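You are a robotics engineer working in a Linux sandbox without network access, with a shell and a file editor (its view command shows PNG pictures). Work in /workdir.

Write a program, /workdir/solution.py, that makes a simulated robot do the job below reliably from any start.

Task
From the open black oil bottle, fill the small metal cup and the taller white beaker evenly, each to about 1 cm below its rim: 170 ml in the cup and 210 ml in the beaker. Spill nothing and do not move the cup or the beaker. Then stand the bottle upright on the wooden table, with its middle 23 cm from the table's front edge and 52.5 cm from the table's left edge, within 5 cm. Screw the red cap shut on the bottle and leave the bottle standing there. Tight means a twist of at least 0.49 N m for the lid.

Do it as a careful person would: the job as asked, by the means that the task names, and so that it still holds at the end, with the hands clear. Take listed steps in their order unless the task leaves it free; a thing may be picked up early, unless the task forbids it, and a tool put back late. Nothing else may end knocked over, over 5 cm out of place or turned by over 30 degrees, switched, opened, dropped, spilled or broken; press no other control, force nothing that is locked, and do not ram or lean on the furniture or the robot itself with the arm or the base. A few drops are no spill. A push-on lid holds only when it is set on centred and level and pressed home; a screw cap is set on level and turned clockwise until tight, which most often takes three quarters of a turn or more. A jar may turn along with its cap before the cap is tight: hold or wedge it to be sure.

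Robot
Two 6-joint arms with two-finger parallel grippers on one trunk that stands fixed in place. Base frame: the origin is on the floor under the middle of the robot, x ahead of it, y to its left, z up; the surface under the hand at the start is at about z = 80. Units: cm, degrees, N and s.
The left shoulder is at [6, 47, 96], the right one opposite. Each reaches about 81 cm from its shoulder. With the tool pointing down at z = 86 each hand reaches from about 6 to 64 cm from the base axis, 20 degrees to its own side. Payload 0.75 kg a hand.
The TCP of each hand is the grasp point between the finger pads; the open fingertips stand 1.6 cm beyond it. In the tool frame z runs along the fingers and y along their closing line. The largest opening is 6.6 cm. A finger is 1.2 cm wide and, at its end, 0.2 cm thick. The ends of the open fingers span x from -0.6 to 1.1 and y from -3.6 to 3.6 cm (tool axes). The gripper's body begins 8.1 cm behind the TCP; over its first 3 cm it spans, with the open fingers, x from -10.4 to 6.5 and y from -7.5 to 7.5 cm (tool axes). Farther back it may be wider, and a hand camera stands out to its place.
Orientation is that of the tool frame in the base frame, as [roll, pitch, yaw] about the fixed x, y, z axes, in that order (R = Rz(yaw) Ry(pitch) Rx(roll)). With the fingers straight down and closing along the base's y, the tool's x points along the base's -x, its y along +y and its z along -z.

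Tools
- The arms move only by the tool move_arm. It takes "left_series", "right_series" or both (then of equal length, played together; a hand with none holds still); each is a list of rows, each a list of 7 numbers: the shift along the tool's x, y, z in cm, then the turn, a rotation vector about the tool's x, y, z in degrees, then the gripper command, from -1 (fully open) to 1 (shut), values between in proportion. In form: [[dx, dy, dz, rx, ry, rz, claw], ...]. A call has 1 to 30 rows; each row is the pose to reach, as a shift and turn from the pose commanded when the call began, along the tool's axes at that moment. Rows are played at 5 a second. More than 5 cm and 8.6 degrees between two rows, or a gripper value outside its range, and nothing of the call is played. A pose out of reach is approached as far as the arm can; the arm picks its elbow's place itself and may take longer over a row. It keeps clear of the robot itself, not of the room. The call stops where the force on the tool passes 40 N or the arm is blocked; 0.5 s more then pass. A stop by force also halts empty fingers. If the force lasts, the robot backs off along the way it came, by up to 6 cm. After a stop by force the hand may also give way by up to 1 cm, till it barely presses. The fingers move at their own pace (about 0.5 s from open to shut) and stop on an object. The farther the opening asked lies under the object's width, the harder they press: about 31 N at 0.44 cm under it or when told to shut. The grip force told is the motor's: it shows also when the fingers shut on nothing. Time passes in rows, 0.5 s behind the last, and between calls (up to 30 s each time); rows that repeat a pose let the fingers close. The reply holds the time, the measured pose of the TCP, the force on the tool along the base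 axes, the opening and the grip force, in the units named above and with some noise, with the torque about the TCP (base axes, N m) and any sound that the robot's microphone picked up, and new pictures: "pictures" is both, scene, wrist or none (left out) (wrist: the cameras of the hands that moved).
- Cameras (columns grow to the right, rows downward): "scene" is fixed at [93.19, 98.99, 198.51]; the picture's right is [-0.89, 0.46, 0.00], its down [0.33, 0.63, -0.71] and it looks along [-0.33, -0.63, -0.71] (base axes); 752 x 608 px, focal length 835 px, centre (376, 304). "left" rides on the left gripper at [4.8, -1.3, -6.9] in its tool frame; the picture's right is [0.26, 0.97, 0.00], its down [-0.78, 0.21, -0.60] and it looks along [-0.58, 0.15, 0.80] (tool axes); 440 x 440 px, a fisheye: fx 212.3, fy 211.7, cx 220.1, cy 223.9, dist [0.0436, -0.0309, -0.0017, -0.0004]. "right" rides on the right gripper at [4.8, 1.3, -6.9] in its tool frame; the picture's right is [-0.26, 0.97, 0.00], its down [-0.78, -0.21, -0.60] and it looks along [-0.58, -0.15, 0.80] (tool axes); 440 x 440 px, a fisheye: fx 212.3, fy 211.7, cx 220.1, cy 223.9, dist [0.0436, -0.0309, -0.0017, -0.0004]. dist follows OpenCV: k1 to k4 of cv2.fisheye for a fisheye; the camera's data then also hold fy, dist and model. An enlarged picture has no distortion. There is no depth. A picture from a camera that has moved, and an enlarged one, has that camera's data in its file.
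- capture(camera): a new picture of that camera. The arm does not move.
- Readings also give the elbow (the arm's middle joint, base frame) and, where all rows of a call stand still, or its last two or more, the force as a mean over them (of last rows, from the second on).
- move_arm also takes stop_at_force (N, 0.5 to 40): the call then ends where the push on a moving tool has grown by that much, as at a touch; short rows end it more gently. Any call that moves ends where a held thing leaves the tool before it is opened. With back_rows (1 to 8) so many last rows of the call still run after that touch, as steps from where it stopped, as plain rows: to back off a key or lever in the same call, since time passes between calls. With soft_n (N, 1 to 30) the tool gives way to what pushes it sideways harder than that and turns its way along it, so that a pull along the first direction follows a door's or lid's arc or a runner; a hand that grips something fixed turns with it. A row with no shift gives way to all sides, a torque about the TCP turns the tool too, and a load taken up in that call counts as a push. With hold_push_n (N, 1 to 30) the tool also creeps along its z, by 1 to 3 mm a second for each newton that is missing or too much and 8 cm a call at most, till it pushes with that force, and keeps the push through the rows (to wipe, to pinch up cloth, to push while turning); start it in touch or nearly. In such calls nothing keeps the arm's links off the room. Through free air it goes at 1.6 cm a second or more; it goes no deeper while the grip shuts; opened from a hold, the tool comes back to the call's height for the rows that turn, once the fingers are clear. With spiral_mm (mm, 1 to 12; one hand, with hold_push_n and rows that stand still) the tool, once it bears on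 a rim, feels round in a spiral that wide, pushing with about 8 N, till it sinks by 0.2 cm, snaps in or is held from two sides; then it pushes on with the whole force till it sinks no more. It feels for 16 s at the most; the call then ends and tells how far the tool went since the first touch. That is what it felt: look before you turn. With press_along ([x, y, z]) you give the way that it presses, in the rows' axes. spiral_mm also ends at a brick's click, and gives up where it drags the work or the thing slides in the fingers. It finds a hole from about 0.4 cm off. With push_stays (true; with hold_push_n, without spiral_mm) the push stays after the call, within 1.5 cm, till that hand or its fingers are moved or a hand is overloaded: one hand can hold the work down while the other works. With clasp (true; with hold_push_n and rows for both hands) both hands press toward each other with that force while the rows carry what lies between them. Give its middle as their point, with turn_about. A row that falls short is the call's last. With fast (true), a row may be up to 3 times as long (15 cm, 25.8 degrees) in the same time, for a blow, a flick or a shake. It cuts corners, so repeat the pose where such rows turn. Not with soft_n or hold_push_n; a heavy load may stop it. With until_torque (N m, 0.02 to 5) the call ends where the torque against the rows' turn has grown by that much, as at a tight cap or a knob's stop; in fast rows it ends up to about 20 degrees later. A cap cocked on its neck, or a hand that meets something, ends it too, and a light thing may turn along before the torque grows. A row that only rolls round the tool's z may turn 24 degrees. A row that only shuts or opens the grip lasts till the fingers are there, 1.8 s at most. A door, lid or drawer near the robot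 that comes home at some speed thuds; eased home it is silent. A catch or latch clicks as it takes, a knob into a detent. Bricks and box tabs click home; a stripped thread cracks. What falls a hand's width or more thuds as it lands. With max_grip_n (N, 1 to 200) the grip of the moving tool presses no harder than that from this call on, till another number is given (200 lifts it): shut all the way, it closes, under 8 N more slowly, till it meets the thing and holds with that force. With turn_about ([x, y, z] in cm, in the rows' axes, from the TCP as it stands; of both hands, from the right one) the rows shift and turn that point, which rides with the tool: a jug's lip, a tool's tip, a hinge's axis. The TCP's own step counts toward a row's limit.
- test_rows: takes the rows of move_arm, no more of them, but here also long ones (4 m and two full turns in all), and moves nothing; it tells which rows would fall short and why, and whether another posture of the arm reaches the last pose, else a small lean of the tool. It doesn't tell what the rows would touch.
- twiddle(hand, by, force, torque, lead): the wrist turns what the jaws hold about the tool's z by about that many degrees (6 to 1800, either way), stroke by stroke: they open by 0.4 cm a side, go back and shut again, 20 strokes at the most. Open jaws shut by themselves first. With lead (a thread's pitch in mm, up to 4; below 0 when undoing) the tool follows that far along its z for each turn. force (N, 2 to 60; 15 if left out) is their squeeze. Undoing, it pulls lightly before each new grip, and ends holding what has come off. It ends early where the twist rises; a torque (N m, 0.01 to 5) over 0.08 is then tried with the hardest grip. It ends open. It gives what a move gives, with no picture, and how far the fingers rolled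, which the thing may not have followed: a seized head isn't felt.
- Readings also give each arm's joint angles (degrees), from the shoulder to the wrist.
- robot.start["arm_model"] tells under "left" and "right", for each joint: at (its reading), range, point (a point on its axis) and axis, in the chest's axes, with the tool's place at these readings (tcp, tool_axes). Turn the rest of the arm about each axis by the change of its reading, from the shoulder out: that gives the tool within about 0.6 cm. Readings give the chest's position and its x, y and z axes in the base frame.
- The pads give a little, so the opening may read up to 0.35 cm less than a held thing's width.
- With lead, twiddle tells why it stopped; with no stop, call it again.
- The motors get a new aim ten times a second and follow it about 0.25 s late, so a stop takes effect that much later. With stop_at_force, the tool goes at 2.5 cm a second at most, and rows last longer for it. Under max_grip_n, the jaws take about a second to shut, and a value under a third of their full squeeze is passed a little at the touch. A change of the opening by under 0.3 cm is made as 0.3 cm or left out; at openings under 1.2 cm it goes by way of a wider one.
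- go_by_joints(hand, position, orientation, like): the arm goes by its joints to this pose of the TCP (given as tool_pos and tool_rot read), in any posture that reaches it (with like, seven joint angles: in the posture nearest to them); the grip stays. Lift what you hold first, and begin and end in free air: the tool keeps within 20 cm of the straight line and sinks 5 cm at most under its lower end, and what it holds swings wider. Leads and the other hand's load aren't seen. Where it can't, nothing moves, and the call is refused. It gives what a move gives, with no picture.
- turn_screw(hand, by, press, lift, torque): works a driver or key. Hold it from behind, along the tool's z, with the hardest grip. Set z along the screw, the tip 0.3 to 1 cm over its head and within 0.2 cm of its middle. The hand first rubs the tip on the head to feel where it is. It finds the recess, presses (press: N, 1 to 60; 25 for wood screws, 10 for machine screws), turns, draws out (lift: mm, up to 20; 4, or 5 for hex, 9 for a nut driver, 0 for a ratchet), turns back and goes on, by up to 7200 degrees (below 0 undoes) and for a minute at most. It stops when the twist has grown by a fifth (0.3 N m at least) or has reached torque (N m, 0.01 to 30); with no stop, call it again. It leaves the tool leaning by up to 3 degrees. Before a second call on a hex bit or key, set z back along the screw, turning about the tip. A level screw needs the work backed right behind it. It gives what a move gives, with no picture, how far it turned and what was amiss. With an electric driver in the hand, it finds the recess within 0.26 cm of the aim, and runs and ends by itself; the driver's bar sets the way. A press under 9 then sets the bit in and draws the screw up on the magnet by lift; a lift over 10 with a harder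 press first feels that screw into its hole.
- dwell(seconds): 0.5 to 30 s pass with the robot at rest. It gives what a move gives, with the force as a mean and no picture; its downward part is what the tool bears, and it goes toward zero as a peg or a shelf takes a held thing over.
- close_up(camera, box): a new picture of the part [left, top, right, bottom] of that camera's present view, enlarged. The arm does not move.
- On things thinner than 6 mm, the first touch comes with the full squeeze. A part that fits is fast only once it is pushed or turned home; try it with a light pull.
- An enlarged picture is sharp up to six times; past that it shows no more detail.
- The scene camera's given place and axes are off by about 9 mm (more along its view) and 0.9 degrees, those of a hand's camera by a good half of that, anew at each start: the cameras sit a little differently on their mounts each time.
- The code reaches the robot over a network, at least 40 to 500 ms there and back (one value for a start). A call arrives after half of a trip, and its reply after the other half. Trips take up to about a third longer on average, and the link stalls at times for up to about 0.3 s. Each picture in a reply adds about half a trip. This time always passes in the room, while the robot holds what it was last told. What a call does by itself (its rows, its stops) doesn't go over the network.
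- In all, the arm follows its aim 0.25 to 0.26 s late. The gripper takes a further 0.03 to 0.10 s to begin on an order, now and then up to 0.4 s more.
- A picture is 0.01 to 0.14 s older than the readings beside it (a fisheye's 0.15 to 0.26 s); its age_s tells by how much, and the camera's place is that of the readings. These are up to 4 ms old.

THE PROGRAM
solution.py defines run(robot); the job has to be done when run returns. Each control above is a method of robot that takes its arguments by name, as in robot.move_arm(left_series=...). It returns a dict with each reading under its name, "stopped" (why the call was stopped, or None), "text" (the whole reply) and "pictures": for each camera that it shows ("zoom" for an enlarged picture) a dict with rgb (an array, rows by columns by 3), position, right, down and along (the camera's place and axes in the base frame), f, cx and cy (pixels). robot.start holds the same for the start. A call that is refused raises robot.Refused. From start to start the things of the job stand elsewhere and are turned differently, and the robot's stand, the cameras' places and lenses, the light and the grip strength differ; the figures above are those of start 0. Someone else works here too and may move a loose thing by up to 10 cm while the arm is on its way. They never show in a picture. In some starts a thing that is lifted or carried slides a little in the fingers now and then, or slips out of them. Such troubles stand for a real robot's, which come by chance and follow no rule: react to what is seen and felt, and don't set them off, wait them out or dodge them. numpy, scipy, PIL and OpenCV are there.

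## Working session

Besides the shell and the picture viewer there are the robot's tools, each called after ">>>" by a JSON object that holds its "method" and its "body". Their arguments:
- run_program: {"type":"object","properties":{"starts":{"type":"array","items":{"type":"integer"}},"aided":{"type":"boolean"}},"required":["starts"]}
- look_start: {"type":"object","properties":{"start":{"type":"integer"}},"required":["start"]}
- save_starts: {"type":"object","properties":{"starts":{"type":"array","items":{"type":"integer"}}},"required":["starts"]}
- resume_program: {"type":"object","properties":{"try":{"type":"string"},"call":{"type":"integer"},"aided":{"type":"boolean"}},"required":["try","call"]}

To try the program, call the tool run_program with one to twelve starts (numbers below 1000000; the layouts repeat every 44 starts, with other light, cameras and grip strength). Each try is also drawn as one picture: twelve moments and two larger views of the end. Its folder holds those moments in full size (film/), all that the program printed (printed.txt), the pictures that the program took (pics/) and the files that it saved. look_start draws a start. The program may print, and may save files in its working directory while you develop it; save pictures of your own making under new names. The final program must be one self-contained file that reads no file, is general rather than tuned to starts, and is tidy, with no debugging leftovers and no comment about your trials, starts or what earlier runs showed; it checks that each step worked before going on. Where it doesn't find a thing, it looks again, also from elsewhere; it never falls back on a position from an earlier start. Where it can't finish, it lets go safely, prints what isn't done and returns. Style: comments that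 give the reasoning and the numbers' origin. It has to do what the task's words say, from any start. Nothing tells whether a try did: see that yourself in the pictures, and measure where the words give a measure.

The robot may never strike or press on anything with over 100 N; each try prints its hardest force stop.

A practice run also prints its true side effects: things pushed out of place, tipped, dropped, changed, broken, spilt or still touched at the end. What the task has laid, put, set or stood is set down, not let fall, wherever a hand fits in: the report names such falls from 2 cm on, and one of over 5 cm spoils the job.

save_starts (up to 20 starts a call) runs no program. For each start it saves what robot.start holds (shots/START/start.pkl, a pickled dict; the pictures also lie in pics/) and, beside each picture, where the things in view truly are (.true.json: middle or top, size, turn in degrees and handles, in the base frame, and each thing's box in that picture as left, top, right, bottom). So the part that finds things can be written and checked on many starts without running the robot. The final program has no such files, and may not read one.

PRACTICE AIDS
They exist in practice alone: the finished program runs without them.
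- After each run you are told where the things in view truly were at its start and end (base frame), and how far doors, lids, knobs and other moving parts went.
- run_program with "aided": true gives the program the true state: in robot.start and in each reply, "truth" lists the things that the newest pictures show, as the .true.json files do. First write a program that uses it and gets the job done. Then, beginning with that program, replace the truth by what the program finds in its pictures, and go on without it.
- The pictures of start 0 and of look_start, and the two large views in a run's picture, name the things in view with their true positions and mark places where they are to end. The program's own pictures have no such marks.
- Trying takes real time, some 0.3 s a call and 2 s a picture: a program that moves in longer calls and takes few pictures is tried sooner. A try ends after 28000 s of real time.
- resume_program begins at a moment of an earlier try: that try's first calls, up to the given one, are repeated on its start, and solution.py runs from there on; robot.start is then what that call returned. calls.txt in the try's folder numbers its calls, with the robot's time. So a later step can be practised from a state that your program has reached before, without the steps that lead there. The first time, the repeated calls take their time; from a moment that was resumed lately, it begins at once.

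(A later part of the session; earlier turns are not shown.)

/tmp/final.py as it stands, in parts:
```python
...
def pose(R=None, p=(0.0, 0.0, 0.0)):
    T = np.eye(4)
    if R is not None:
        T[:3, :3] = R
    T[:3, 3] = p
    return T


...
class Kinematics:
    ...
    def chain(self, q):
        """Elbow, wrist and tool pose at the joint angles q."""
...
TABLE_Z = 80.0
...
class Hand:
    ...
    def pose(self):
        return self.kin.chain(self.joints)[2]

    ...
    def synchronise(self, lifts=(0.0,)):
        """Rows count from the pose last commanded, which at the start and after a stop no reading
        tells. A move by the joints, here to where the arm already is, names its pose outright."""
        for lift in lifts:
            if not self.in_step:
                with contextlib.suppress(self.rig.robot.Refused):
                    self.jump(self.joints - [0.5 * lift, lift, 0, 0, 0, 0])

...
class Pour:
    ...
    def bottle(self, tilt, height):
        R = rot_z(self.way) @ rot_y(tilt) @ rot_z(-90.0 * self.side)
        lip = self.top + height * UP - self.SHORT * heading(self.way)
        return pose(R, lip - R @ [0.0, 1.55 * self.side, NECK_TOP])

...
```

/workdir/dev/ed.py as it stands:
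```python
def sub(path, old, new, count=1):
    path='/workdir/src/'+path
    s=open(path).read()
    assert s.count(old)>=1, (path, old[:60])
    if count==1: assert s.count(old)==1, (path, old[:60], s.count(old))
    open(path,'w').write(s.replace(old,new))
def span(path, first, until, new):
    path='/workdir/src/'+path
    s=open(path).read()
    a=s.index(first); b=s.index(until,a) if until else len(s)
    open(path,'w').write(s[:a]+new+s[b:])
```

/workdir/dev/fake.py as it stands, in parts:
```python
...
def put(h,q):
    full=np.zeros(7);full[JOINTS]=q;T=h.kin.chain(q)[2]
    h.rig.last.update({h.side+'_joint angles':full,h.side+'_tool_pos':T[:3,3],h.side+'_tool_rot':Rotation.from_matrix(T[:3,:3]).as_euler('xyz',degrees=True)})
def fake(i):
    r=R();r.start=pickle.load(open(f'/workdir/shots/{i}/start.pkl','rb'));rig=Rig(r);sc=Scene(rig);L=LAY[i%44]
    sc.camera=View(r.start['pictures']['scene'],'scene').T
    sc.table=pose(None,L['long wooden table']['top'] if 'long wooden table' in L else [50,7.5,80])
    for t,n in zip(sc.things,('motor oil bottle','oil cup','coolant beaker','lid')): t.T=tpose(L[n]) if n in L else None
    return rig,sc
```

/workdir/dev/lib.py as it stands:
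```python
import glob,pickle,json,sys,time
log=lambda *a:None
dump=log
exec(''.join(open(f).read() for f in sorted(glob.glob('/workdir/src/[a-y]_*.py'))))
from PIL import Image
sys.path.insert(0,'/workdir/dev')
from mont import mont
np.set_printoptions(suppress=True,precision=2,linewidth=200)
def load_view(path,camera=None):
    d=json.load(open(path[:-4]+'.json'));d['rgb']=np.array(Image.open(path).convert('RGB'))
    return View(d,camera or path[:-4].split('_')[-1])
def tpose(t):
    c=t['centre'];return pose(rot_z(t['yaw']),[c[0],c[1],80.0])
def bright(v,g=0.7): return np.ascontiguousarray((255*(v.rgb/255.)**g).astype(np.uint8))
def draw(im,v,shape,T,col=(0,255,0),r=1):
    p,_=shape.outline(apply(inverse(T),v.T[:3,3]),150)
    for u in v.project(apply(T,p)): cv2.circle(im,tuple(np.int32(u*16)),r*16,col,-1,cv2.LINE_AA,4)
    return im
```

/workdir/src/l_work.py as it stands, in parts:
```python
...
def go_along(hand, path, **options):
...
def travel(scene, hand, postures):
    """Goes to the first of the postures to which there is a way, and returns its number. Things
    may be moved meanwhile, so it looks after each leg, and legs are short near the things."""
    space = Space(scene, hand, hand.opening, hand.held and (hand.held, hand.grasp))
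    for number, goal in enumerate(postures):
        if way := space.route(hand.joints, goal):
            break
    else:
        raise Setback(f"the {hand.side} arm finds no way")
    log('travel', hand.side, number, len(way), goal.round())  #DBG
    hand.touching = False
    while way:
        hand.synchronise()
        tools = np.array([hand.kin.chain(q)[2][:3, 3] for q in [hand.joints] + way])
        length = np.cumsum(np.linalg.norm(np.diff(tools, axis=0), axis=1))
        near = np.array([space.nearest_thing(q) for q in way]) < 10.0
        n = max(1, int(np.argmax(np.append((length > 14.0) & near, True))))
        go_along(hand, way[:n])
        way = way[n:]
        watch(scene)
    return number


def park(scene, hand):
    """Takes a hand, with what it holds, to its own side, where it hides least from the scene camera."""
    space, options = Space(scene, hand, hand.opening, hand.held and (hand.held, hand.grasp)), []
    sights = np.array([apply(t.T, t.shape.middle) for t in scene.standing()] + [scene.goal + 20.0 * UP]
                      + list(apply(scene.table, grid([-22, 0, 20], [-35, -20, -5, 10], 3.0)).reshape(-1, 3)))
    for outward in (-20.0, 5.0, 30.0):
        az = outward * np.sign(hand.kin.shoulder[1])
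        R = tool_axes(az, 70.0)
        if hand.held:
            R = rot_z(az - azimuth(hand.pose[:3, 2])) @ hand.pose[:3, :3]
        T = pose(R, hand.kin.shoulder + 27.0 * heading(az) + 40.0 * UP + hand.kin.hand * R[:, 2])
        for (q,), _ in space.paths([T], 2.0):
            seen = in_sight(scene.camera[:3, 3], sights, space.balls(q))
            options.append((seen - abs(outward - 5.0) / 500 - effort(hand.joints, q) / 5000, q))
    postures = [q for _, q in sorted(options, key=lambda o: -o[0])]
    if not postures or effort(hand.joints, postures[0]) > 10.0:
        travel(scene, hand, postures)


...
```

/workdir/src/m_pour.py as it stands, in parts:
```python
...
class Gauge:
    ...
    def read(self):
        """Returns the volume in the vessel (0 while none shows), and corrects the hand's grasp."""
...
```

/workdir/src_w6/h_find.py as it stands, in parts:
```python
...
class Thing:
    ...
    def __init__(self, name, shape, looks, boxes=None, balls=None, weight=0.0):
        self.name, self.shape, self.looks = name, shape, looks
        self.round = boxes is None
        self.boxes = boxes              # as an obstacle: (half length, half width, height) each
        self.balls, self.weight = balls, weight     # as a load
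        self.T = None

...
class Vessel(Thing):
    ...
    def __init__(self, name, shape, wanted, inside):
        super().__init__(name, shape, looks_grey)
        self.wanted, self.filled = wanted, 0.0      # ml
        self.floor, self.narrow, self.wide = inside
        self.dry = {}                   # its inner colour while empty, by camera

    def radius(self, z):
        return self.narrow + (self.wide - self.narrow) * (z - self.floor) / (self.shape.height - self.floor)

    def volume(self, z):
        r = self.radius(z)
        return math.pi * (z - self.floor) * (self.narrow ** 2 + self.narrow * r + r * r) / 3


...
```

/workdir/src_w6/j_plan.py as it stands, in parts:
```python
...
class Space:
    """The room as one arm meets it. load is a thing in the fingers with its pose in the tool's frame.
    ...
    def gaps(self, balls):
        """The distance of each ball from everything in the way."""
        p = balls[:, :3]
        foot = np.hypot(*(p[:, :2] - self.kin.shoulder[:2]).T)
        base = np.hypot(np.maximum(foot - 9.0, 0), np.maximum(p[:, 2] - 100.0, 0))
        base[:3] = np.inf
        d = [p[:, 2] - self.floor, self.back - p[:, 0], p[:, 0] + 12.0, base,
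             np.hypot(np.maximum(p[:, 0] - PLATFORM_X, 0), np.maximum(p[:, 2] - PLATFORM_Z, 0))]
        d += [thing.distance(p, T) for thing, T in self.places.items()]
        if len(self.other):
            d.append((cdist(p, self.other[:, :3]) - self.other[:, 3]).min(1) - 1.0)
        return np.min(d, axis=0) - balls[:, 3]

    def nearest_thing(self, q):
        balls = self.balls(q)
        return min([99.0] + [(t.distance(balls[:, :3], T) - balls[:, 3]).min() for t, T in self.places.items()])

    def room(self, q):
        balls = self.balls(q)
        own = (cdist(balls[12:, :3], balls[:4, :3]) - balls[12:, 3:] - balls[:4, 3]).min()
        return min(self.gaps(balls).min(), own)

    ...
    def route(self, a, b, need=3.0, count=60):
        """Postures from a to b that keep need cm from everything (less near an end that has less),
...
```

>>> {"method": "run_program", "body": {"starts": [533,534,536,537,538,539,542,543,544,545,546,547], "aided": true}}

```text
start 533: the program ran to its end; ended at 694 s after 441 calls; force stops 0; side effects: none; picture: runs/037_start533/film.png
truly, at the start (base frame, cm): motor oil bottle middle [36.0, -12.7, 91.1], turned -79.0 degrees; oil cup middle [48.5, -6.8, 83.8], turned -46.0 degrees; coolant beaker middle [39.5, -28.5, 84.5], turned 127.0 degrees; long wooden table top [50.0, 7.5, 80.0], turned 90.0 degrees; lid middle [29.0, 2.9, 81.1], turned 90.0 degrees
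truly, at the end (base frame, cm): motor oil bottle middle [42.9, 8.0, 91.1], turned -100.0 degrees; oil cup middle [48.5, -6.8, 83.8], turned -46.0 degrees; coolant beaker middle [39.5, -28.5, 84.5], turned 127.0 degrees; long wooden table top [50.0, 7.5, 80.0], turned 90.0 degrees
cup depth 0.92 V 168 (match 0.87 seen 1.00) beaker depth 1.16 V 213 (match 0.99 seen 1.00)
Cup and beaker are filled, and the bottle stands at its place with the cap tight.

start 534: the program ran to its end; ended at 554 s after 304 calls; force stops 0; side effects: none; picture: runs/037_start534/film.png
truly, at the start (base frame, cm): motor oil bottle middle [47.2, 11.3, 91.1], turned -113.0 degrees; oil cup middle [59.2, -0.2, 83.8], turned -133.0 degrees; coolant beaker middle [26.9, -10.9, 84.5], turned 133.0 degrees; long wooden table top [50.0, 7.5, 80.0], turned 90.0 degrees; lid middle [29.0, 14.8, 81.1], turned 90.0 degrees
truly, at the end (base frame, cm): motor oil bottle middle [43.0, 8.4, 91.1], turned -90.0 degrees; oil cup middle [59.2, -0.2, 83.8], turned -133.0 degrees; coolant beaker middle [26.9, -10.9, 84.5], turned 133.0 degrees; long wooden table top [50.0, 7.5, 80.0], turned 90.0 degrees; lid middle [43.0, 8.4, 101.6], turned -102.0 degrees
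cup depth 0.68 V 175 (match 0.96 seen 1.00) beaker depth 1.19 V 212 (match 0.99 seen 0.99)
Cup and beaker are filled, and the bottle stands at its place with the cap tight.

start 536: the program ran to its end; ended at 523 s after 352 calls; force stops 0; side effects: none; picture: runs/037_start536/film.png
truly, at the start (base frame, cm): motor oil bottle middle [33.6, 17.2, 91.1], turned -63.0 degrees; oil cup middle [51.9, -6.8, 83.8], turned -42.0 degrees; coolant beaker middle [32.5, -20.2, 84.5], turned 22.0 degrees; long wooden table top [50.0, 7.5, 80.0], turned 90.0 degrees; lid middle [22.1, 18.0, 81.1], turned 90.0 degrees
truly, at the end (base frame, cm): motor oil bottle middle [43.2, 7.8, 91.1], turned -99.0 degrees; oil cup middle [51.9, -6.8, 83.8], turned -42.0 degrees; coolant beaker middle [32.5, -20.2, 84.5], turned 22.0 degrees; long wooden table top [50.0, 7.5, 80.0], turned 90.0 degrees
cup depth 0.95 V 167 (match 0.91 seen 0.99) beaker depth 1.19 V 212 (match 0.98 seen 0.98)
Cup and beaker are filled, and the bottle stands at its place with the cap tight.

start 537: the program ran to its end; ended at 59 s after 43 calls; force stops 0; side effects: none; picture: runs/037_start537/film.png
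truly, at the start (base frame, cm): motor oil bottle middle [26.6, 0.9, 91.1], turned 134.0 degrees; oil cup middle [54.9, -1.2, 83.8], turned -71.0 degrees; coolant beaker middle [36.1, -18.9, 84.5], turned 131.0 degrees; lid middle [23.8, 13.0, 81.1], turned 90.0 degrees
truly, at the end (base frame, cm): motor oil bottle middle [34.9, 4.7, 91.1], turned 111.0 degrees; oil cup middle [54.9, -1.2, 83.8], turned -71.0 degrees; coolant beaker middle [36.1, -18.9, 84.5], turned 131.0 degrees; lid middle [23.8, 13.0, 81.1], turned 90.0 degrees
cup depth 7.50 V -3 (match 0.98 seen 1.00) beaker depth 9.00 V -8 (match 0.97 seen 0.99)
Not done: the right arm finds no way; the job ended there.
Not done: the right hand is not clear: the right arm finds no way.
Not done: the cup holds about 0 ml instead of 170.
Not done: the beaker holds about 0 ml instead of 210.
Not done: the bottle is not seen standing at its place.
Not done: the cap is not seen on the bottle.

start 538: the program ran to its end; ended at 481 s after 345 calls; force stops 0; side effects: none; picture: runs/037_start538/film.png
truly, at the start (base frame, cm): motor oil bottle middle [37.9, 15.2, 91.1], turned -64.0 degrees; oil cup middle [45.2, 0.5, 83.8], turned -171.0 degrees; coolant beaker middle [37.2, -19.2, 84.5], turned 179.0 degrees; long wooden table top [50.0, 12.5, 80.0], turned 90.0 degrees; lid middle [24.1, 23.0, 81.1], turned 90.0 degrees
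truly, at the end (base frame, cm): motor oil bottle middle [42.9, 13.0, 91.1], turned -107.0 degrees; oil cup middle [45.2, 0.5, 83.8], turned -171.0 degrees; coolant beaker middle [37.2, -19.2, 84.5], turned 179.0 degrees; long wooden table top [50.0, 12.5, 80.0], turned 90.0 degrees; lid middle [42.9, 13.0, 101.5], turned -87.0 degrees
cup depth 0.95 V 167 (match 0.99 seen 0.94) beaker depth 1.28 V 209 (match 1.00 seen 0.94)
Cup and beaker are filled, and the bottle stands at its place with the cap tight.

start 539: the program ran to its end; ended at 471 s after 344 calls; force stops 0; side effects: none; picture: runs/037_start539/film.png
truly, at the start (base frame, cm): motor oil bottle middle [35.4, -14.1, 91.1], turned 4.0 degrees; oil cup middle [53.3, -13.3, 83.8], turned -116.0 degrees; coolant beaker middle [40.3, -23.2, 84.5], turned -32.0 degrees; long wooden table top [50.0, 2.5, 80.0], turned 90.0 degrees
truly, at the end (base frame, cm): motor oil bottle middle [43.1, 1.3, 91.1], turned 66.0 degrees; oil cup middle [53.3, -13.3, 83.8], turned -116.0 degrees; coolant beaker middle [40.3, -23.2, 84.5], turned -32.0 degrees; long wooden table top [50.0, 2.5, 80.0], turned 90.0 degrees
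cup depth 0.89 V 169 (match 0.97 seen 1.00) beaker depth 1.31 V 208 (match 0.98 seen 0.99)
Cup and beaker are filled, and the bottle stands at its place with the cap tight.

start 542: the program ran to its end; ended at 515 s after 359 calls; force stops 0; side effects: none; picture: runs/037_start542/film.png
truly, at the start (base frame, cm): motor oil bottle middle [44.1, 14.9, 91.1], turned -116.0 degrees; oil cup middle [57.9, 4.9, 83.8], turned -128.0 degrees; coolant beaker middle [45.0, -21.2, 84.5], turned -161.0 degrees; long wooden table top [50.0, 7.5, 80.0], turned 90.0 degrees; lid middle [24.9, 18.0, 81.1], turned 90.0 degrees
truly, at the end (base frame, cm): motor oil bottle middle [42.5, 7.7, 91.1], turned -106.0 degrees; oil cup middle [57.9, 4.9, 83.8], turned -128.0 degrees; coolant beaker middle [45.0, -21.2, 84.5], turned -161.0 degrees; long wooden table top [50.0, 7.5, 80.0], turned 90.0 degrees
cup depth 0.80 V 171 (match 0.91 seen 1.00) beaker depth 1.16 V 213 (match 0.93 seen 0.95)
Cup and beaker are filled, and the bottle stands at its place with the cap tight.

start 543: the program ran to its end; ended at 538 s after 292 calls; force stops 0; side effects: none; picture: runs/037_start543/film.png
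truly, at the start (base frame, cm): motor oil bottle middle [49.1, 5.2, 91.1], turned -71.0 degrees; oil cup middle [51.4, -16.9, 83.8], turned -114.0 degrees; coolant beaker middle [38.9, -5.2, 84.5], turned -104.0 degrees; long wooden table top [50.0, 12.5, 80.0], turned 90.0 degrees; lid middle [29.0, 15.2, 81.1], turned 90.0 degrees
truly, at the end (base frame, cm): motor oil bottle middle [43.0, 12.4, 91.1], turned -84.0 degrees; oil cup middle [51.4, -16.9, 83.8], turned -114.0 degrees; coolant beaker middle [38.9, -5.2, 84.5], turned -104.0 degrees; long wooden table top [50.0, 12.5, 80.0], turned 90.0 degrees; lid middle [43.0, 12.4, 101.5], turned -98.0 degrees
cup depth 0.89 V 169 (match 0.98 seen 1.00) beaker depth 1.22 V 211 (match 0.98 seen 1.00)
Cup and beaker are filled, and the bottle stands at its place with the cap tight.

start 544: the program ran to its end; ended at 107 s after 65 calls; force stops 0; side effects: none; picture: runs/037_start544/film.png
truly, at the start (base frame, cm): motor oil bottle middle [35.8, 11.3, 91.1], turned -45.0 degrees; oil cup middle [53.7, -11.5, 83.8], turned -151.0 degrees; coolant beaker middle [29.4, -2.8, 84.5], turned -56.0 degrees; long wooden table top [50.0, 12.5, 80.0], turned 90.0 degrees; lid middle [23.7, 23.0, 81.1], turned 90.0 degrees
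truly, at the end (base frame, cm): motor oil bottle middle [35.7, 6.2, 91.1], turned -55.0 degrees; oil cup middle [53.7, -11.5, 83.8], turned -151.0 degrees; coolant beaker middle [29.4, -2.8, 84.5], turned -56.0 degrees; long wooden table top [50.0, 12.5, 80.0], turned 90.0 degrees; lid middle [23.7, 23.0, 81.1], turned 90.0 degrees
cup depth 7.50 V -3 (match 0.98 seen 1.00) beaker depth 9.00 V -8 (match 1.00 seen 0.34)
Not done: the right arm finds no way; the job ended there.
Not done: the right hand is not clear: the right arm finds no way.
Not done: the cup holds about 0 ml instead of 170.
Not done: the beaker holds about 0 ml instead of 210.
Not done: the bottle is not seen standing at its place.
Not done: the cap is not seen on the bottle.

start 545: the program ran to its end; ended at 427 s after 301 calls; force stops 0; side effects: none; picture: runs/037_start545/film.png
truly, at the start (base frame, cm): motor oil bottle middle [27.7, 1.3, 91.1], turned -148.0 degrees; oil cup middle [50.9, -18.5, 83.8], turned 81.0 degrees; coolant beaker middle [33.0, -17.6, 84.5], turned -174.0 degrees; long wooden table top [50.0, 7.5, 80.0], turned 90.0 degrees; lid middle [25.6, 18.0, 81.1], turned 90.0 degrees
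truly, at the end (base frame, cm): motor oil bottle middle [43.1, 7.0, 91.1], turned -99.0 degrees; oil cup middle [50.9, -18.5, 83.8], turned 81.0 degrees; coolant beaker middle [33.0, -17.6, 84.5], turned -174.0 degrees; long wooden table top [50.0, 7.5, 80.0], turned 90.0 degrees
cup depth 0.86 V 170 (match 0.93 seen 0.98) beaker depth 1.25 V 210 (match 0.99 seen 0.96)
Cup and beaker are filled, and the bottle stands at its place with the cap tight.

start 546: the program ran to its end; ended at 475 s after 321 calls; force stops 0; side effects: none; picture: runs/037_start546/film.png
truly, at the start (base frame, cm): motor oil bottle middle [38.2, -5.3, 91.1], turned 4.0 degrees; oil cup middle [51.4, -16.6, 83.8], turned 2.0 degrees; coolant beaker middle [38.4, -37.3, 84.5], turned 63.0 degrees; long wooden table top [55.0, 2.5, 80.0], turned 90.0 degrees; lid middle [34.0, 2.5, 81.1], turned 90.0 degrees
truly, at the end (base frame, cm): motor oil bottle middle [48.0, 0.8, 91.1], turned 75.0 degrees; oil cup middle [51.4, -16.6, 83.8], turned 1.0 degrees; coolant beaker middle [38.4, -37.3, 84.5], turned 63.0 degrees; long wooden table top [55.0, 2.5, 80.0], turned 90.0 degrees
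cup depth 0.74 V 173 (match 0.93 seen 0.97) beaker depth 1.43 V 205 (match 1.00 seen 0.92)
Cup and beaker are filled, and the bottle stands at its place with the cap tight.

start 547: the program ran to its end; ended at 437 s after 299 calls; force stops 0; side effects: none; picture: runs/037_start547/film.png
truly, at the start (base frame, cm): motor oil bottle middle [25.5, -6.5, 91.1], turned 171.0 degrees; oil cup middle [57.3, -25.5, 83.8], turned -89.0 degrees; coolant beaker middle [39.3, -21.7, 84.5], turned -10.0 degrees; long wooden table top [50.0, 12.5, 80.0], turned 90.0 degrees; lid middle [29.0, 3.7, 81.1], turned 90.0 degrees
truly, at the end (base frame, cm): motor oil bottle middle [43.1, 12.8, 91.1], turned -98.0 degrees; oil cup middle [57.3, -25.5, 83.8], turned -89.0 degrees; coolant beaker middle [39.3, -21.7, 84.5], turned -10.0 degrees; long wooden table top [50.0, 12.5, 80.0], turned 90.0 degrees; lid middle [43.1, 12.8, 101.5], turned -73.0 degrees
cup depth 1.01 V 165 (match 0.96 seen 0.91) beaker depth 1.37 V 206 (match 0.99 seen 0.90)
Cup and beaker are filled, and the bottle stands at its place with the cap tight.
```

```bash
cd /workdir; for s in 537 544; do echo == $s; cut -c1-260 runs/037_start$s/log.txt | head -60; done
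```

```text
== 537
[12 2] off [0. 0. 0.] cam [ 83. -57. 188.] [array([-0.2,  0.4,  0.5, -2.1,  1.8,  1.6, -0.3,  0.4,  0.2]), array([-0.3,  0.1,  0.2, -1.8,  0.7,  3.5, -0.8, -0.5,  0.1])]
[12 2] bottle [26.15  0.98] [-0.45  0.08] 0.5
[12 2] cup [54.48 -1.04] [-0.42  0.16] 
[12 2] beaker [ 35.69 -18.77] [-0.41  0.13] 
[12 2] cap [23.27 13.07] [-0.53  0.07] 
[14 2] holds {(10.0, 11.0): 0.8, (0.0, 12.5): 0.78, (20.0, 12.5): 1.0} [(0.72, (20.0, 12.5)), (0.48, (20.0, 12.5))]
[14 2] travel left 0 22 [ -5. -14.  86.   0.  88.   0.]
[16 17] travel right 0 18 [  32.   38.   82.   67.   90. -123.]
[22 29] sight bottle 0.84 0.92 [ 0.04 -0.1 ] 0.3
[26 39] at r tcp [26.76  0.24 93.14] op 6.61 0.0 [26.6, 0.9, 91.1] 134.0 0 False 
[27 40] shut r tcp [26.77  0.23 93.16] op 5.71 32.9 [26.6, 0.9, 91.2] 134.0 0 False 
[28 43] lifted r tcp [26.73  0.28 94.89] op 5.71 33.3 [26.6, 0.9, 92.9] 135.0 0 True 
[29 43] pours cup [(1.28, 352.5, -1, 0.8, 2.5, 0.0), (1.28, 345.0, -1, 0.73, 2.5, 0.0), (1.16, 345.0, -1, 0.73, 2.5, 0.0), (1.15, 352.5, -1, 0.8, 2.5, 0.0)]
[29 43] travel right 0 9 [ 32.  33.  69.  74.  49. -88.]
[30 46]    TEXT move_arm stopped in row 9 (right hand): the held thing left the tool; the commanded pose is now the measured one []
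[33 49] SETBACK fill the bottle slipped out of the fingers
[34 49] SETBACK fill the right arm finds no way
[35 49] SETBACK fill the right arm finds no way
[36 49] SETBACK fill the right arm finds no way
[37 49] SETBACK fill the right arm finds no way
[38 49] SETBACK fill the right arm finds no way
[38 49] UNFINISHED the right arm finds no way
[38 49] SETBACK free_hand the right arm finds no way
[38 49] SETBACK free_hand the right arm finds no way
[38 49] SETBACK free_hand the right arm finds no way
[38 49] SETBACK free_hand the right arm finds no way
[38 49] SETBACK free_hand the right arm finds no way
[38 49] SETBACK free_hand the right arm finds no way
[43 49] MEASURE cup depth 7.50 V -3 (match 0.98 seen 1.00) beaker depth 9.00 V -8 (match 0.97 seen 0.99)
[43 49] END ['the right arm finds no way; the job ended there', 'the right hand is not clear: the right arm finds no way', 'the cup holds about 0 ml instead of 170', 'the beaker holds about 0 ml instead of 210', 'the bottle is not seen standing at its place', 
== 544
[11 3] off [-0.65 -0.93  0.  ] cam [ 23. -78. 166.] [array([-0.3, -0.4, -0. ,  4.7,  0.3, -0.6,  0.2, -1.6,  0. ]), array([ 0.4, -0.2, -0.3,  0.6, -0.8, -0.1, -0.7, -0.6, -0.1])]
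[11 3] bottle [35.17 10.36] [ 0.02 -0.01] 0.4
[11 3] cup [ 53.01 -12.4 ] [-0.03  0.03] 
[11 3] beaker [28.75 -3.65] [0.   0.09] 
[11 3] cap None None 
[13 3] holds {(10.0, 11.0): 0.99, (0.0, 12.5): 0.98, (20.0, 12.5): 1.0} []
[14 3] travel left 0 23 [ -5. -14.  86.   0.  88.   0.]
[16 22] travel right 0 37 [-30. -14.  86.   0.  88.   0.]
[20 32] handover 1.57 right (30.0, 20.7) [35.16695126  5.35868783] 121.79010351508308
[20 32] travel right 0 32 [ 48.  23.  77.  59.  48. -76.]
[27 48] sight bottle 0.99 0.59 [0.05 0.01] 0.6
[31 58] at r tcp [ 35.34   9.57 101.31] op 6.6 0.1 [35.8, 11.3, 91.1] -45.0 0 False 
[32 60] shut r tcp [ 35.34   9.6  101.41] op 3.52 33.1 [35.8, 11.3, 91.1] -45.0 0 False 
[33 62] lifted r tcp [ 35.29   9.75 102.91] op 3.3 32.4 [35.8, 11.3, 92.3] -43.0 1 True 
[34 65] carried r tcp [ 34.99   4.55 103.14] op 3.3 32.5 [35.6, 6.1, 92.5] -56.0 1 True 
[36 65] track 0.96 0.36 [ 0.1 -0.  -0.1  0.7]
[42 78] down 0.80 r tcp [ 34.92   4.33 101.83] op 3.29 32.9 [35.6, 6.1, 91.2] -55.0 1 True 
[49 87] SETBACK fill the right arm finds no way
[51 87] SETBACK fill the right arm finds no way
[53 87] SETBACK fill the right arm finds no way
[55 87] SETBACK fill the right arm finds no way
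[57 87] SETBACK fill the right arm finds no way
[59 87] SETBACK fill the right arm finds no way
[59 87] UNFINISHED the right arm finds no way
[59 87] SETBACK free_hand the right arm finds no way
[59 87] SETBACK free_hand the right arm finds no way
[59 87] SETBACK free_hand the right arm finds no way
[59 87] SETBACK free_hand the right arm finds no way
[59 87] SETBACK free_hand the right arm finds no way
[59 87] SETBACK free_hand the right arm finds no way
[65 87] MEASURE cup depth 7.50 V -3 (match 0.98 seen 1.00) beaker depth 9.00 V -8 (match 1.00 seen 0.34)
[65 87] END ['the right arm finds no way; the job ended there', 'the right hand is not clear: the right arm finds no way', 'the cup holds about 0 ml instead of 170', 'the beaker holds about 0 ml instead of 210', 'the bottle is not seen standing at its place', 
```

View /workdir/runs/037_start537/film.png

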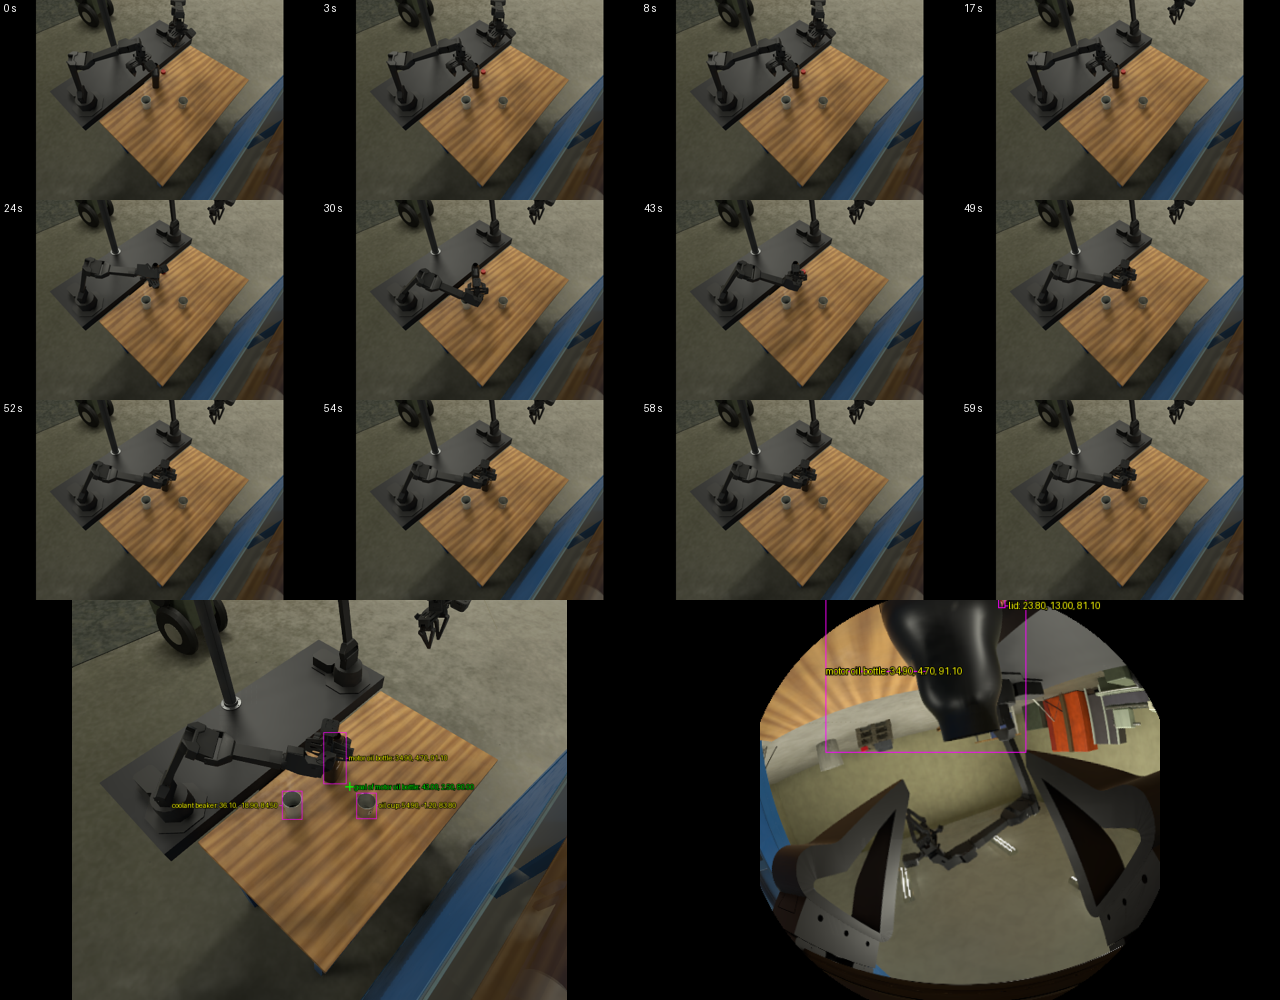

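```bash
cd /workdir && for s in 537 544; do echo == $s; grep -v miss runs/037_start$s/moves.txt | tail -8 | cut -c1-220; tail -12 runs/037_start$s/calls.txt | cut -c1-200; done; cat dev/ck.py; cat dev/fake.py | head -60
```

```text
== 537
23 r 9 q [  35.1   37.3   84.5   69.9   84.2 -125.4] cmd-q [ 0.  -1.8 -0.2  0.1 -0.   0.1] F [8.7, 6.9, -2.5] M [0.04, 0.04, -0.02] op 6.61 
25 r 17 q [  45.3   36.8   87.1   75.    74.9 -124.1] cmd-q [-0.1 -1.5 -0.7  0.2  0.6 -0.2] F [-4.0, -3.1, -2.8] M [-0.08, -0.21, -0.27] op 6.61 
26 r 4 q [  45.1   36.8   86.7   74.9   75.5 -124.5] cmd-q [-0.  -1.5 -0.5  0.2  0.2  0. ] F [-3.5, -1.7, -1.3] M [-0.07, -0.21, -0.26] op 6.61 
27 r 4 q [  45.1   36.8   86.6   74.8   75.5 -124.4] cmd-q [-0.  -1.5 -0.4  0.4  0.2 -0. ] F [-3.1, -3.6, -0.5] M [0.11, 0.08, -0.21] op 5.71 
28 r 9 q [  45.2   35.2   85.7   74.1   76.5 -121.7] cmd-q [-0.1 -2.3 -0.1  1.1  0.1  0. ] F [9.9, 9.0, -6.9] M [0.13, 0.17, 0.23] op 5.71 
30 r 11 q [  40.    31.    74.6   75.1   66.6 -103.1] cmd-q [ 0.  -1.2 -0.5  0.4  0.1 -0.2] F [1.2, 2.4, 0.8] M [-0.13, -0.19, -0.36] op 0.0 STOP
32 r 1 q [  40.    31.    74.4   75.4   66.7 -103.1] cmd-q [ 0.  -1.5 -0.3  0.3 -0.1  0.1] F [2.0, 2.7, 0.2] M [-0.15, -0.16, -0.15] op 0.0 
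33 r 2 q [  39.9   31.    74.4   75.4   66.7 -103.1] cmd-q [ 0.  -1.5 -0.3  0.3 -0.1  0.1] F [1.3, 2.3, 0.4] M [-0.12, -0.17, -0.19] op 6.61 
32 47.5 s move_arm
33 49.0 s move_arm
34 49.0 s capture
35 50.3 s capture
36 51.6 s capture
37 52.9 s capture
38 54.2 s capture
39 57.1 s capture
40 58.1 s capture
41 58.3 s close_up
42 58.5 s capture
43 58.7 s close_up
== 544
40 r 5 q [ 54.4  21.3  89.6  60.8  27.2 -76.8] cmd-q [-0.1 -2.  -0.6  0.3  0.   0.3] F [-1.2, 0.9, -6.6] M [0.29, -0.28, -0.27] op 3.3 
41 r 7 q [ 54.4  21.2  89.9  62.4  26.9 -78.3] cmd-q [-0.1 -1.7 -0.6 -0.1  0.   0.5] F [7.4, 8.2, -1.9] M [0.04, 0.19, 0.39] op 3.3 
42 r 8 q [ 54.4  21.2  90.2  64.   26.6 -79.6] cmd-q [-0.1 -1.4 -0.5 -0.5  0.1  0.5] F [-0.7, 1.0, -1.9] M [0.19, -0.1, -0.18] op 3.29 
43 r 1 q [ 54.4  21.2  90.2  63.7  26.6 -79.3] cmd-q [-0.  -1.4 -0.4  0.5 -0.1 -0.3] F [-2.2, -1.2, -4.4] M [0.27, -0.2, -0.32] op 3.29 
44 r 2 q [ 54.3  21.2  90.1  64.4  26.7 -80.3] cmd-q [ 0.1 -1.4 -0.3 -0.3 -0.2  0.7] F [2.7, 6.2, 0.3] M [-0.03, -0.16, -0.04] op 6.59 
45 r 1 q [ 54.3  21.2  90.1  64.1  26.8 -80. ] cmd-q [ 0.  -1.4 -0.4  0.4 -0.1 -0.3] F [2.4, 3.2, -1.4] M [0.05, 0.05, -0.08] op 6.59 
46 r 2 q [ 54.4  21.2  90.1  64.1  26.7 -80. ] cmd-q [-0.1 -1.4 -0.4  0.4 -0.  -0.3] F [2.2, 2.8, -1.5] M [0.05, 0.03, -0.04] op 6.59 
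47 r 15 q [ 50.1   9.5  98.7  60.2  31.8 -77.1] cmd-q [-0.  -1.6 -0.3  0.2 -0.2 -0.1] F [3.8, 3.2, -0.9] M [-0.2, 0.12, 0.28] op 6.59 
54 94.4 s capture
55 96.3 s close_up
56 96.9 s capture
57 98.8 s close_up
58 99.5 s capture
59 101.3 s close_up
60 102.6 s capture
61 104.5 s close_up
62 105.1 s capture
63 105.6 s close_up
64 106.2 s capture
65 106.7 s close_up
exec(open('/workdir/dev/fake.py').read())
import warnings,base64,zlib;warnings.simplefilter('ignore')
DBG={}
def load_ck(path):
    exec(open(path).read(),globals())
    d=pickle.loads(zlib.decompress(base64.b64decode(CHECKPOINT)))
    class Old: start=d['start']
    rig=Rig(Old); rig.last=d['last']; sc=Scene(rig); sc.__dict__.update(d['scene'])
    for t,T in zip(sc.things,d['things']): t.__dict__.update(T)
    for h,s in zip(rig.hands,d['hands']):
        h.__dict__.update(s); h.kin=h.nominal.moved(h.errors[:6],h.errors[6:]); h.held=getattr(sc,s['held']) if s['held'] else None
    return rig,sc
exec(open('/workdir/dev/lib.py').read())
def layouts():
    L={}
    for i in list(range(48))+[88,89]:
        for c in ['left','right','scene']:
            for t in json.load(open(f'/workdir/shots/{i}/pics/000_{c}.true.json'))['things']: L.setdefault(i%44,{})[t['name']]=t
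    return L
LAY=layouts()
class R: pass
def put(h,q):
    full=np.zeros(7);full[JOINTS]=q;T=h.kin.chain(q)[2]
    h.rig.last.update({h.side+'_joint angles':full,h.side+'_tool_pos':T[:3,3],h.side+'_tool_rot':Rotation.from_matrix(T[:3,:3]).as_euler('xyz',degrees=True)})
def fake(i):
    r=R();r.start=pickle.load(open(f'/workdir/shots/{i}/start.pkl','rb'));rig=Rig(r);sc=Scene(rig);L=LAY[i%44]
    sc.camera=View(r.start['pictures']['scene'],'scene').T
    sc.table=pose(None,L['long wooden table']['top'] if 'long wooden table' in L else [50,7.5,80])
    for t,n in zip(sc.things,('motor oil bottle','oil cup','coolant beaker','lid')): t.T=tpose(L[n]) if n in L else None
    return rig,sc
```

```bash
cd /workdir && cat > /tmp/e4.py <<'EOF'
exec(open('/workdir/dev/ed.py').read())
sub('j_plan.py','''        base[:3] = np.inf
        d = [p[:, 2] - self.floor, self.back - p[:, 0], p[:, 0] + 12.0, base,
''','''        over = p[:, 2] - self.floor
        base[:3] = over[:3] = np.inf    # the upper arm stays by its base
        d = [over, self.back - p[:, 0], p[:, 0] + 12.0, base,
''')
sub('j_plan.py','''    def nearest_thing(self, q):
''','''    def way_up(self, q):
        """Postures that raise the arm from the shoulder until it is over any thing not yet found."""
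        way = [q]
        while self.floor > TABLE_Z and way[-1][1] > self.kin.low[1] + 5.0:
            balls = self.balls(way[-1])[3:]
            if (balls[:, 2] - balls[:, 3]).min() > self.floor + 1.0:
                break
            way.append(way[-1] - [0, 2.0, 0, 0, 0, 0])
        return way[1:]

    def nearest_thing(self, q):
''')
sub('l_work.py','''    for number, goal in enumerate(postures):
        if way := space.route(hand.joints, goal):
''','''    if way := space.way_up(hand.joints):    # a lost thing may stand right beside the hand
        log('rise', len(way))  #DBG
        hand.synchronise()
        go_along(hand, way, speed=8.0)
    for number, goal in enumerate(postures):
        if way := space.route(hand.joints, goal):
''')
sub('l_work.py','''        park(scene, hand)
    bottle.T = None
''','''        park(scene, hand)
''')
EOF
python3 /tmp/e4.py; grep -n "wanted" src/*.py | cut -c1-170; ./build.sh exp/common.py src/z_run.py
cat > dev/t_lost.py <<'EOF'
exec(open('/workdir/dev/fake.py').read())
DBG={}
def log(*a): print(*a)
for i,q in ((9,[39.9,31,74.4,75.4,66.7,-103.1]),(16,[50.1,9.5,98.7,60.2,31.8,-77.1]),(9,[45.2,35.2,85.7,74.1,76.5,-121.7])):
    rig,sc=fake(i); put(rig.right,np.array(q)); put(rig.left,np.array([-5.,-14,86,0,88,0])); sc.bottle.T=None
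    h=rig.right; sp=Space(sc,h); w=sp.way_up(h.joints); q=w[-1] if w else h.joints
    print(len(w),h.pose[:3,3].round(1),h.kin.chain(q)[2][:3,3].round(1),sp.room(q))
    r=sp.route(q,np.array([-30.,-14,86,0,88,0])); print(r and len(r), r and min(map(sp.room,r)))
EOF
python3 dev/t_lost.py
```

```text
src/h_find.py:99:    def __init__(self, name, shape, wanted, inside):
src/h_find.py:101:        self.wanted, self.filled = wanted, 0.0      # ml
src/j_plan.py:110:        or None. Shortest way over scattered stopovers; a leg is checked only when it is wanted."""
src/k_choose.py:233:    plans = [pours(scene, vessel, grasp, sum(v.wanted - v.filled for v in vessels[:i]))
src/m_pour.py:147:            wanted = np.clip((volume - now) / (4.0 + 2.0 * cycle), 1.5, 6.0)
src/m_pour.py:148:            more = math.sqrt(wanted * OUTFLOW) - math.sqrt(flow * OUTFLOW)
src/m_pour.py:173:            for to in run_in(scene, gauge, vessel.wanted):
src/m_pour.py:181:            if now > vessel.wanted - 6.0:
src/z_run.py:18:    found = [f"the {vessel.name} holds about {vessel.filled:.0f} ml instead of {vessel.wanted:.0f}"
src/z_run.py:19:             for vessel in (scene.cup, scene.beaker) if abs(vessel.filled - vessel.wanted) > 15.0]
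2575 solution.py
1 [ 37.5   2.5 104.1] [ 37.2   2.2 106.1] 1.0705602414820903
28 1.8366336860542334
0 [ 33.5   0.1 105. ] [ 33.5   0.1 105. ] 2.1323706810246024
33 2.7450144940534273
7 [27.4  1.  94.7] [ 26.6   0.2 106.6] 1.901527857046537
31 2.4143247620255637
```

```bash
cd /workdir && cat > /tmp/e5.py <<'EOF'
exec(open('/workdir/dev/ed.py').read())
span('h_find.py','''    def __init__(self, name, shape, wanted, inside):''','''    def radius(''','''    def __init__(self, name, shape, asked, inside):
        super().__init__(name, shape, looks_grey)
        self.floor, self.narrow, self.wide = inside
        # The job names a rounded volume and a level; by these measures they differ by 8 ml at most.
        self.wanted = (asked + self.volume(shape.height - 1.0)) / 2
        self.filled = 0.0               # ml
        self.dry = {}                   # its inner colour while empty, by camera

''')
EOF
python3 /tmp/e5.py; ./build.sh exp/common.py src/z_run.py; for s in 533 534 536 538 539 542 543 545 546 547; do echo == $s; grep -h "TEXT\|SETB\|TRUTH\|sunk\|stroke\|handover\|settled" runs/037_start$s/log.txt | cut -c1-170; done
```

```text
2577 solution.py
== 533
[15 2] handover 1.8 left (10.0, 11.0) [ 29.53481221 -13.23613215] 84.22600667140868
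[144 207] settled cup 167.8 v 0.91 0.98 b 0.89 0.47 [-0.2  0.   0.1  0.2] depth 0.92
[216 297] settled beaker 213.9 v 0.93 0.88 b 0.85 0.50 [-0.4  0.  -0.  -1.4] depth 1.13
[259 377] stroke 10 55.254831997577696
[281 411] sunk 0.56 [ 0.06 -0.07] l tcp [ 41.22   7.84 104.54] op 3.78 32.5 [43.0, 8.2, 103.4] 152.0 1 True 
[296 433] sunk 0.46 [ 0.21 -0.18] l tcp [ 41.43   7.67 104.58] op 3.78 32.1 [43.2, 8.0, 103.4] 152.0 0 True 
[312 458] sunk 0.49 [ 0.09 -0.09] l tcp [ 41.55   7.77 104.57] op 3.78 31.9 [43.3, 8.1, 103.4] 152.0 0 True 
[325 477] sunk 0.50 [ 0.04 -0.15] l tcp [ 41.14   7.9  104.56] op 3.77 31.7 [42.9, 8.3, 103.4] 152.0 0 True 
[341 502] sunk 0.47 [ 0.27 -0.19] l tcp [ 41.4    7.47 104.58] op 3.77 32.1 [43.1, 7.8, 103.4] 152.0 1 True 
[355 523] sunk 0.53 [ 0.02 -0.15] l tcp [ 41.38   7.82 104.53] op 3.78 31.9 [43.1, 8.2, 103.4] 152.0 0 True 
[371 547] sunk 0.51 [ 0.14 -0.13] l tcp [ 41.23   7.66 104.55] op 3.78 32.1 [43.0, 8.0, 103.4] 152.0 1 True 
[390 576] sunk 2.02 [0.07 0.03] l tcp [ 41.43   7.66 103.01] op 3.78 31.9 [43.2, 8.0, 101.9] 152.0 0 True 
== 534
[15 3] handover 1.73 left (10.0, 11.0) [42.88694739  7.00723717] 85.41201597661605
[139 230] settled beaker 212.0 v 0.93 0.56 b 0.93 0.36 [ 0.7  0.1  0.3 -0.2] depth 1.19
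[200 320] settled cup 175.1 v 0.96 0.65 b 0.98 0.38 [ 1.5  0.1  0.6 -0. ] depth 0.68
[234 392] stroke 12 54.748767117574715
[258 435] sunk 2.07 [ 0.08 -0.09] l tcp [ 43.09   9.44 103.29] op 3.82 29.2 [42.7, 8.6, 101.9] 167.0 1 True 
== 536
[15 2] handover 1.54 left (50.0, 20.7) [34.79669213 13.26076435] 94.4242483009741
[148 188] settled cup 166.0 v 0.93 0.63 b 1.00 0.41 [ 0.1  0.  -0.1  0.5] depth 0.98
[225 275] settled beaker 212.0 v 0.94 0.69 b 0.96 0.43 [-0.   0.1  0.  -0.3] depth 1.19
[266 355] stroke 11 54.904515115397885
[283 379] sunk 0.56 [ 0.09 -0.28] l tcp [ 44.11   8.75 104.39] op 3.83 31.2 [43.0, 7.6, 103.4] -137.0 1 True 
[301 407] sunk 2.09 [ 0.17 -0.15] l tcp [ 44.37   8.79 102.85] op 3.83 31.0 [43.3, 7.7, 101.9] -137.0 1 True 
== 538
[16 2] handover 1.71 left (10.0, 11.0) [34.14955431 10.91657621] 94.18239981667288
[157 192] settled cup 166.9 v 0.97 1.00 b 0.90 0.65 [-0.7  0.1 -0.1 -0.3] depth 0.95
[234 273] settled beaker 209.3 v 0.89 1.00 b 0.87 0.65 [-0.6  0.1 -0.1 -0.3] depth 1.28
[278 347] stroke 11 54.95121120985033
[300 377] sunk 2.11 [ 0.14 -0.11] l tcp [ 44.04  14.02 102.94] op 3.81 28.0 [42.9, 13.0, 101.9] -177.0 0 True 
== 539
[117 127] settled cup 162.5 v 0.97 1.00 b 0.76 0.58 [ 0.7 -0.2 -0.7 -2.4] depth 1.10
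[138 148] settled cup 168.7 v 0.95 1.00 b 0.73 0.61 [ 0.7 -0.2 -0.7 -2.4] depth 0.89
[213 229] settled beaker 208.3 v 0.95 0.92 b 0.91 0.54 [ 1.1 -0.2 -0.5 -1.3] depth 1.31
[250 298] stroke 10 54.95594106059124
[275 336] sunk 0.73 [ 0.31 -0.05] l tcp [ 42.78   0.66 105.03] op 3.81 32.8 [43.3, 1.3, 103.4] 164.0 1 True 
[295 365] sunk 2.07 [ 0.2  -0.08] l tcp [ 42.69   0.56 103.54] op 3.81 33.1 [43.1, 1.2, 101.9] 164.0 0 True 
== 542
[15 2] handover 1.8 left (10.0, 11.0) [37.52728556  9.35536018] 60.24682100984157
[160 205] settled beaker 201.8 v 1.00 1.00 b 0.89 0.59 [ 0.4 -0.2 -0.2  5.9] depth 1.52
[181 226] settled beaker 213.0 v 1.00 1.00 b 0.93 0.60 [ 0.4 -0.2 -0.2  5.9] depth 1.16
[254 310] settled cup 171.5 v 0.84 0.99 b 0.93 0.41 [0.6 0.  0.1 4.6] depth 0.80
[290 380] stroke 13 55.09344035855128
[317 419] sunk 2.06 [ 0.22 -0.07] l tcp [ 40.72   7.34 103.  ] op 3.78 30.6 [42.5, 7.8, 101.9] -82.0 0 True 
== 543
[16 3] handover 1.49 right (30.0, 20.7) [50.1978184   0.90385114] 77.10857630017651
[125 199] settled cup 169.6 v 0.95 1.00 b 0.77 0.43 [ 0.1 -0.1 -0.1  0.1] depth 0.86
[184 290] settled beaker 211.1 v 0.97 0.98 b 0.86 0.41 [-0.1  0.  -0.  -0. ] depth 1.22
[222 370] stroke 12 55.048802145595744
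[242 408] sunk 2.04 [ 0.22 -0.18] l tcp [ 43.94  13.44 102.88] op 3.8 32.0 [43.1, 12.5, 101.8] 175.0 0 True 
[282 516]    TRUTH moved lid [42.9, 13.0, 101.7] [43.0, 12.4, 101.5] -98.0 0 [array([44., 13., 93.]), array([ 40.,  51., 117.])]
== 545
[107 126] settled cup 168.7 v 0.84 1.00 b 0.67 0.45 [ 0.2 -0.   0.1  3. ] depth 0.89
[196 223] settled beaker 210.2 v 0.95 1.00 b 0.69 0.47 [-0.2 -0.   0.2 -0.7] depth 1.25
[234 292] stroke 13 55.04209287038023
[257 327] sunk 2.07 [ 0.16 -0.06] l tcp [ 42.16   6.99 103.08] op 3.83 32.6 [42.8, 7.2, 101.9] -163.0 1 True 
== 546
[116 137] settled cup 173.3 v 0.92 1.00 b 0.96 0.58 [-0.2 -0.   0.1 -1.2] depth 0.74
[185 218] settled beaker 204.6 v 0.97 0.98 b 0.99 0.33 [ 0.7 -0.2  0.5 -0.1] depth 1.43
[227 292]    TRUTH moved bottle [48.1, 1.4, 91.4] [48.0, 0.8, 91.1] 75.0 0 [array([49., -1., 95.]), array([ 51.,  49., 124.])]
[229 295] stroke 11 38.25043300194557
[252 329] sunk 0.49 [-0.03 -0.04] l tcp [ 48.54  -0.51 104.42] op 3.78 31.9 [47.7, 0.9, 103.4] 174.0 1 True 
[271 357] sunk 2.05 [ 0.19 -0.08] l tcp [ 48.88  -0.68 102.87] op 3.78 32.2 [48.0, 0.7, 101.9] 174.0 0 True 
== 547
[114 134] settled cup 165.1 v 0.96 1.00 b 0.86 0.62 [-1.   0.5  0.9 -1.5] depth 1.01
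[187 223] settled beaker 206.5 v 0.86 1.00 b 0.71 0.46 [-0.5 -0.3  1.   0.4] depth 1.37
[225 290] stroke 11 55.053043315056954
[252 330] sunk 2.12 [ 0.15 -0.15] l tcp [ 42.44  13.73 103.11] op 3.84 32.8 [43.1, 12.8, 101.9] -164.0 0 True 
```

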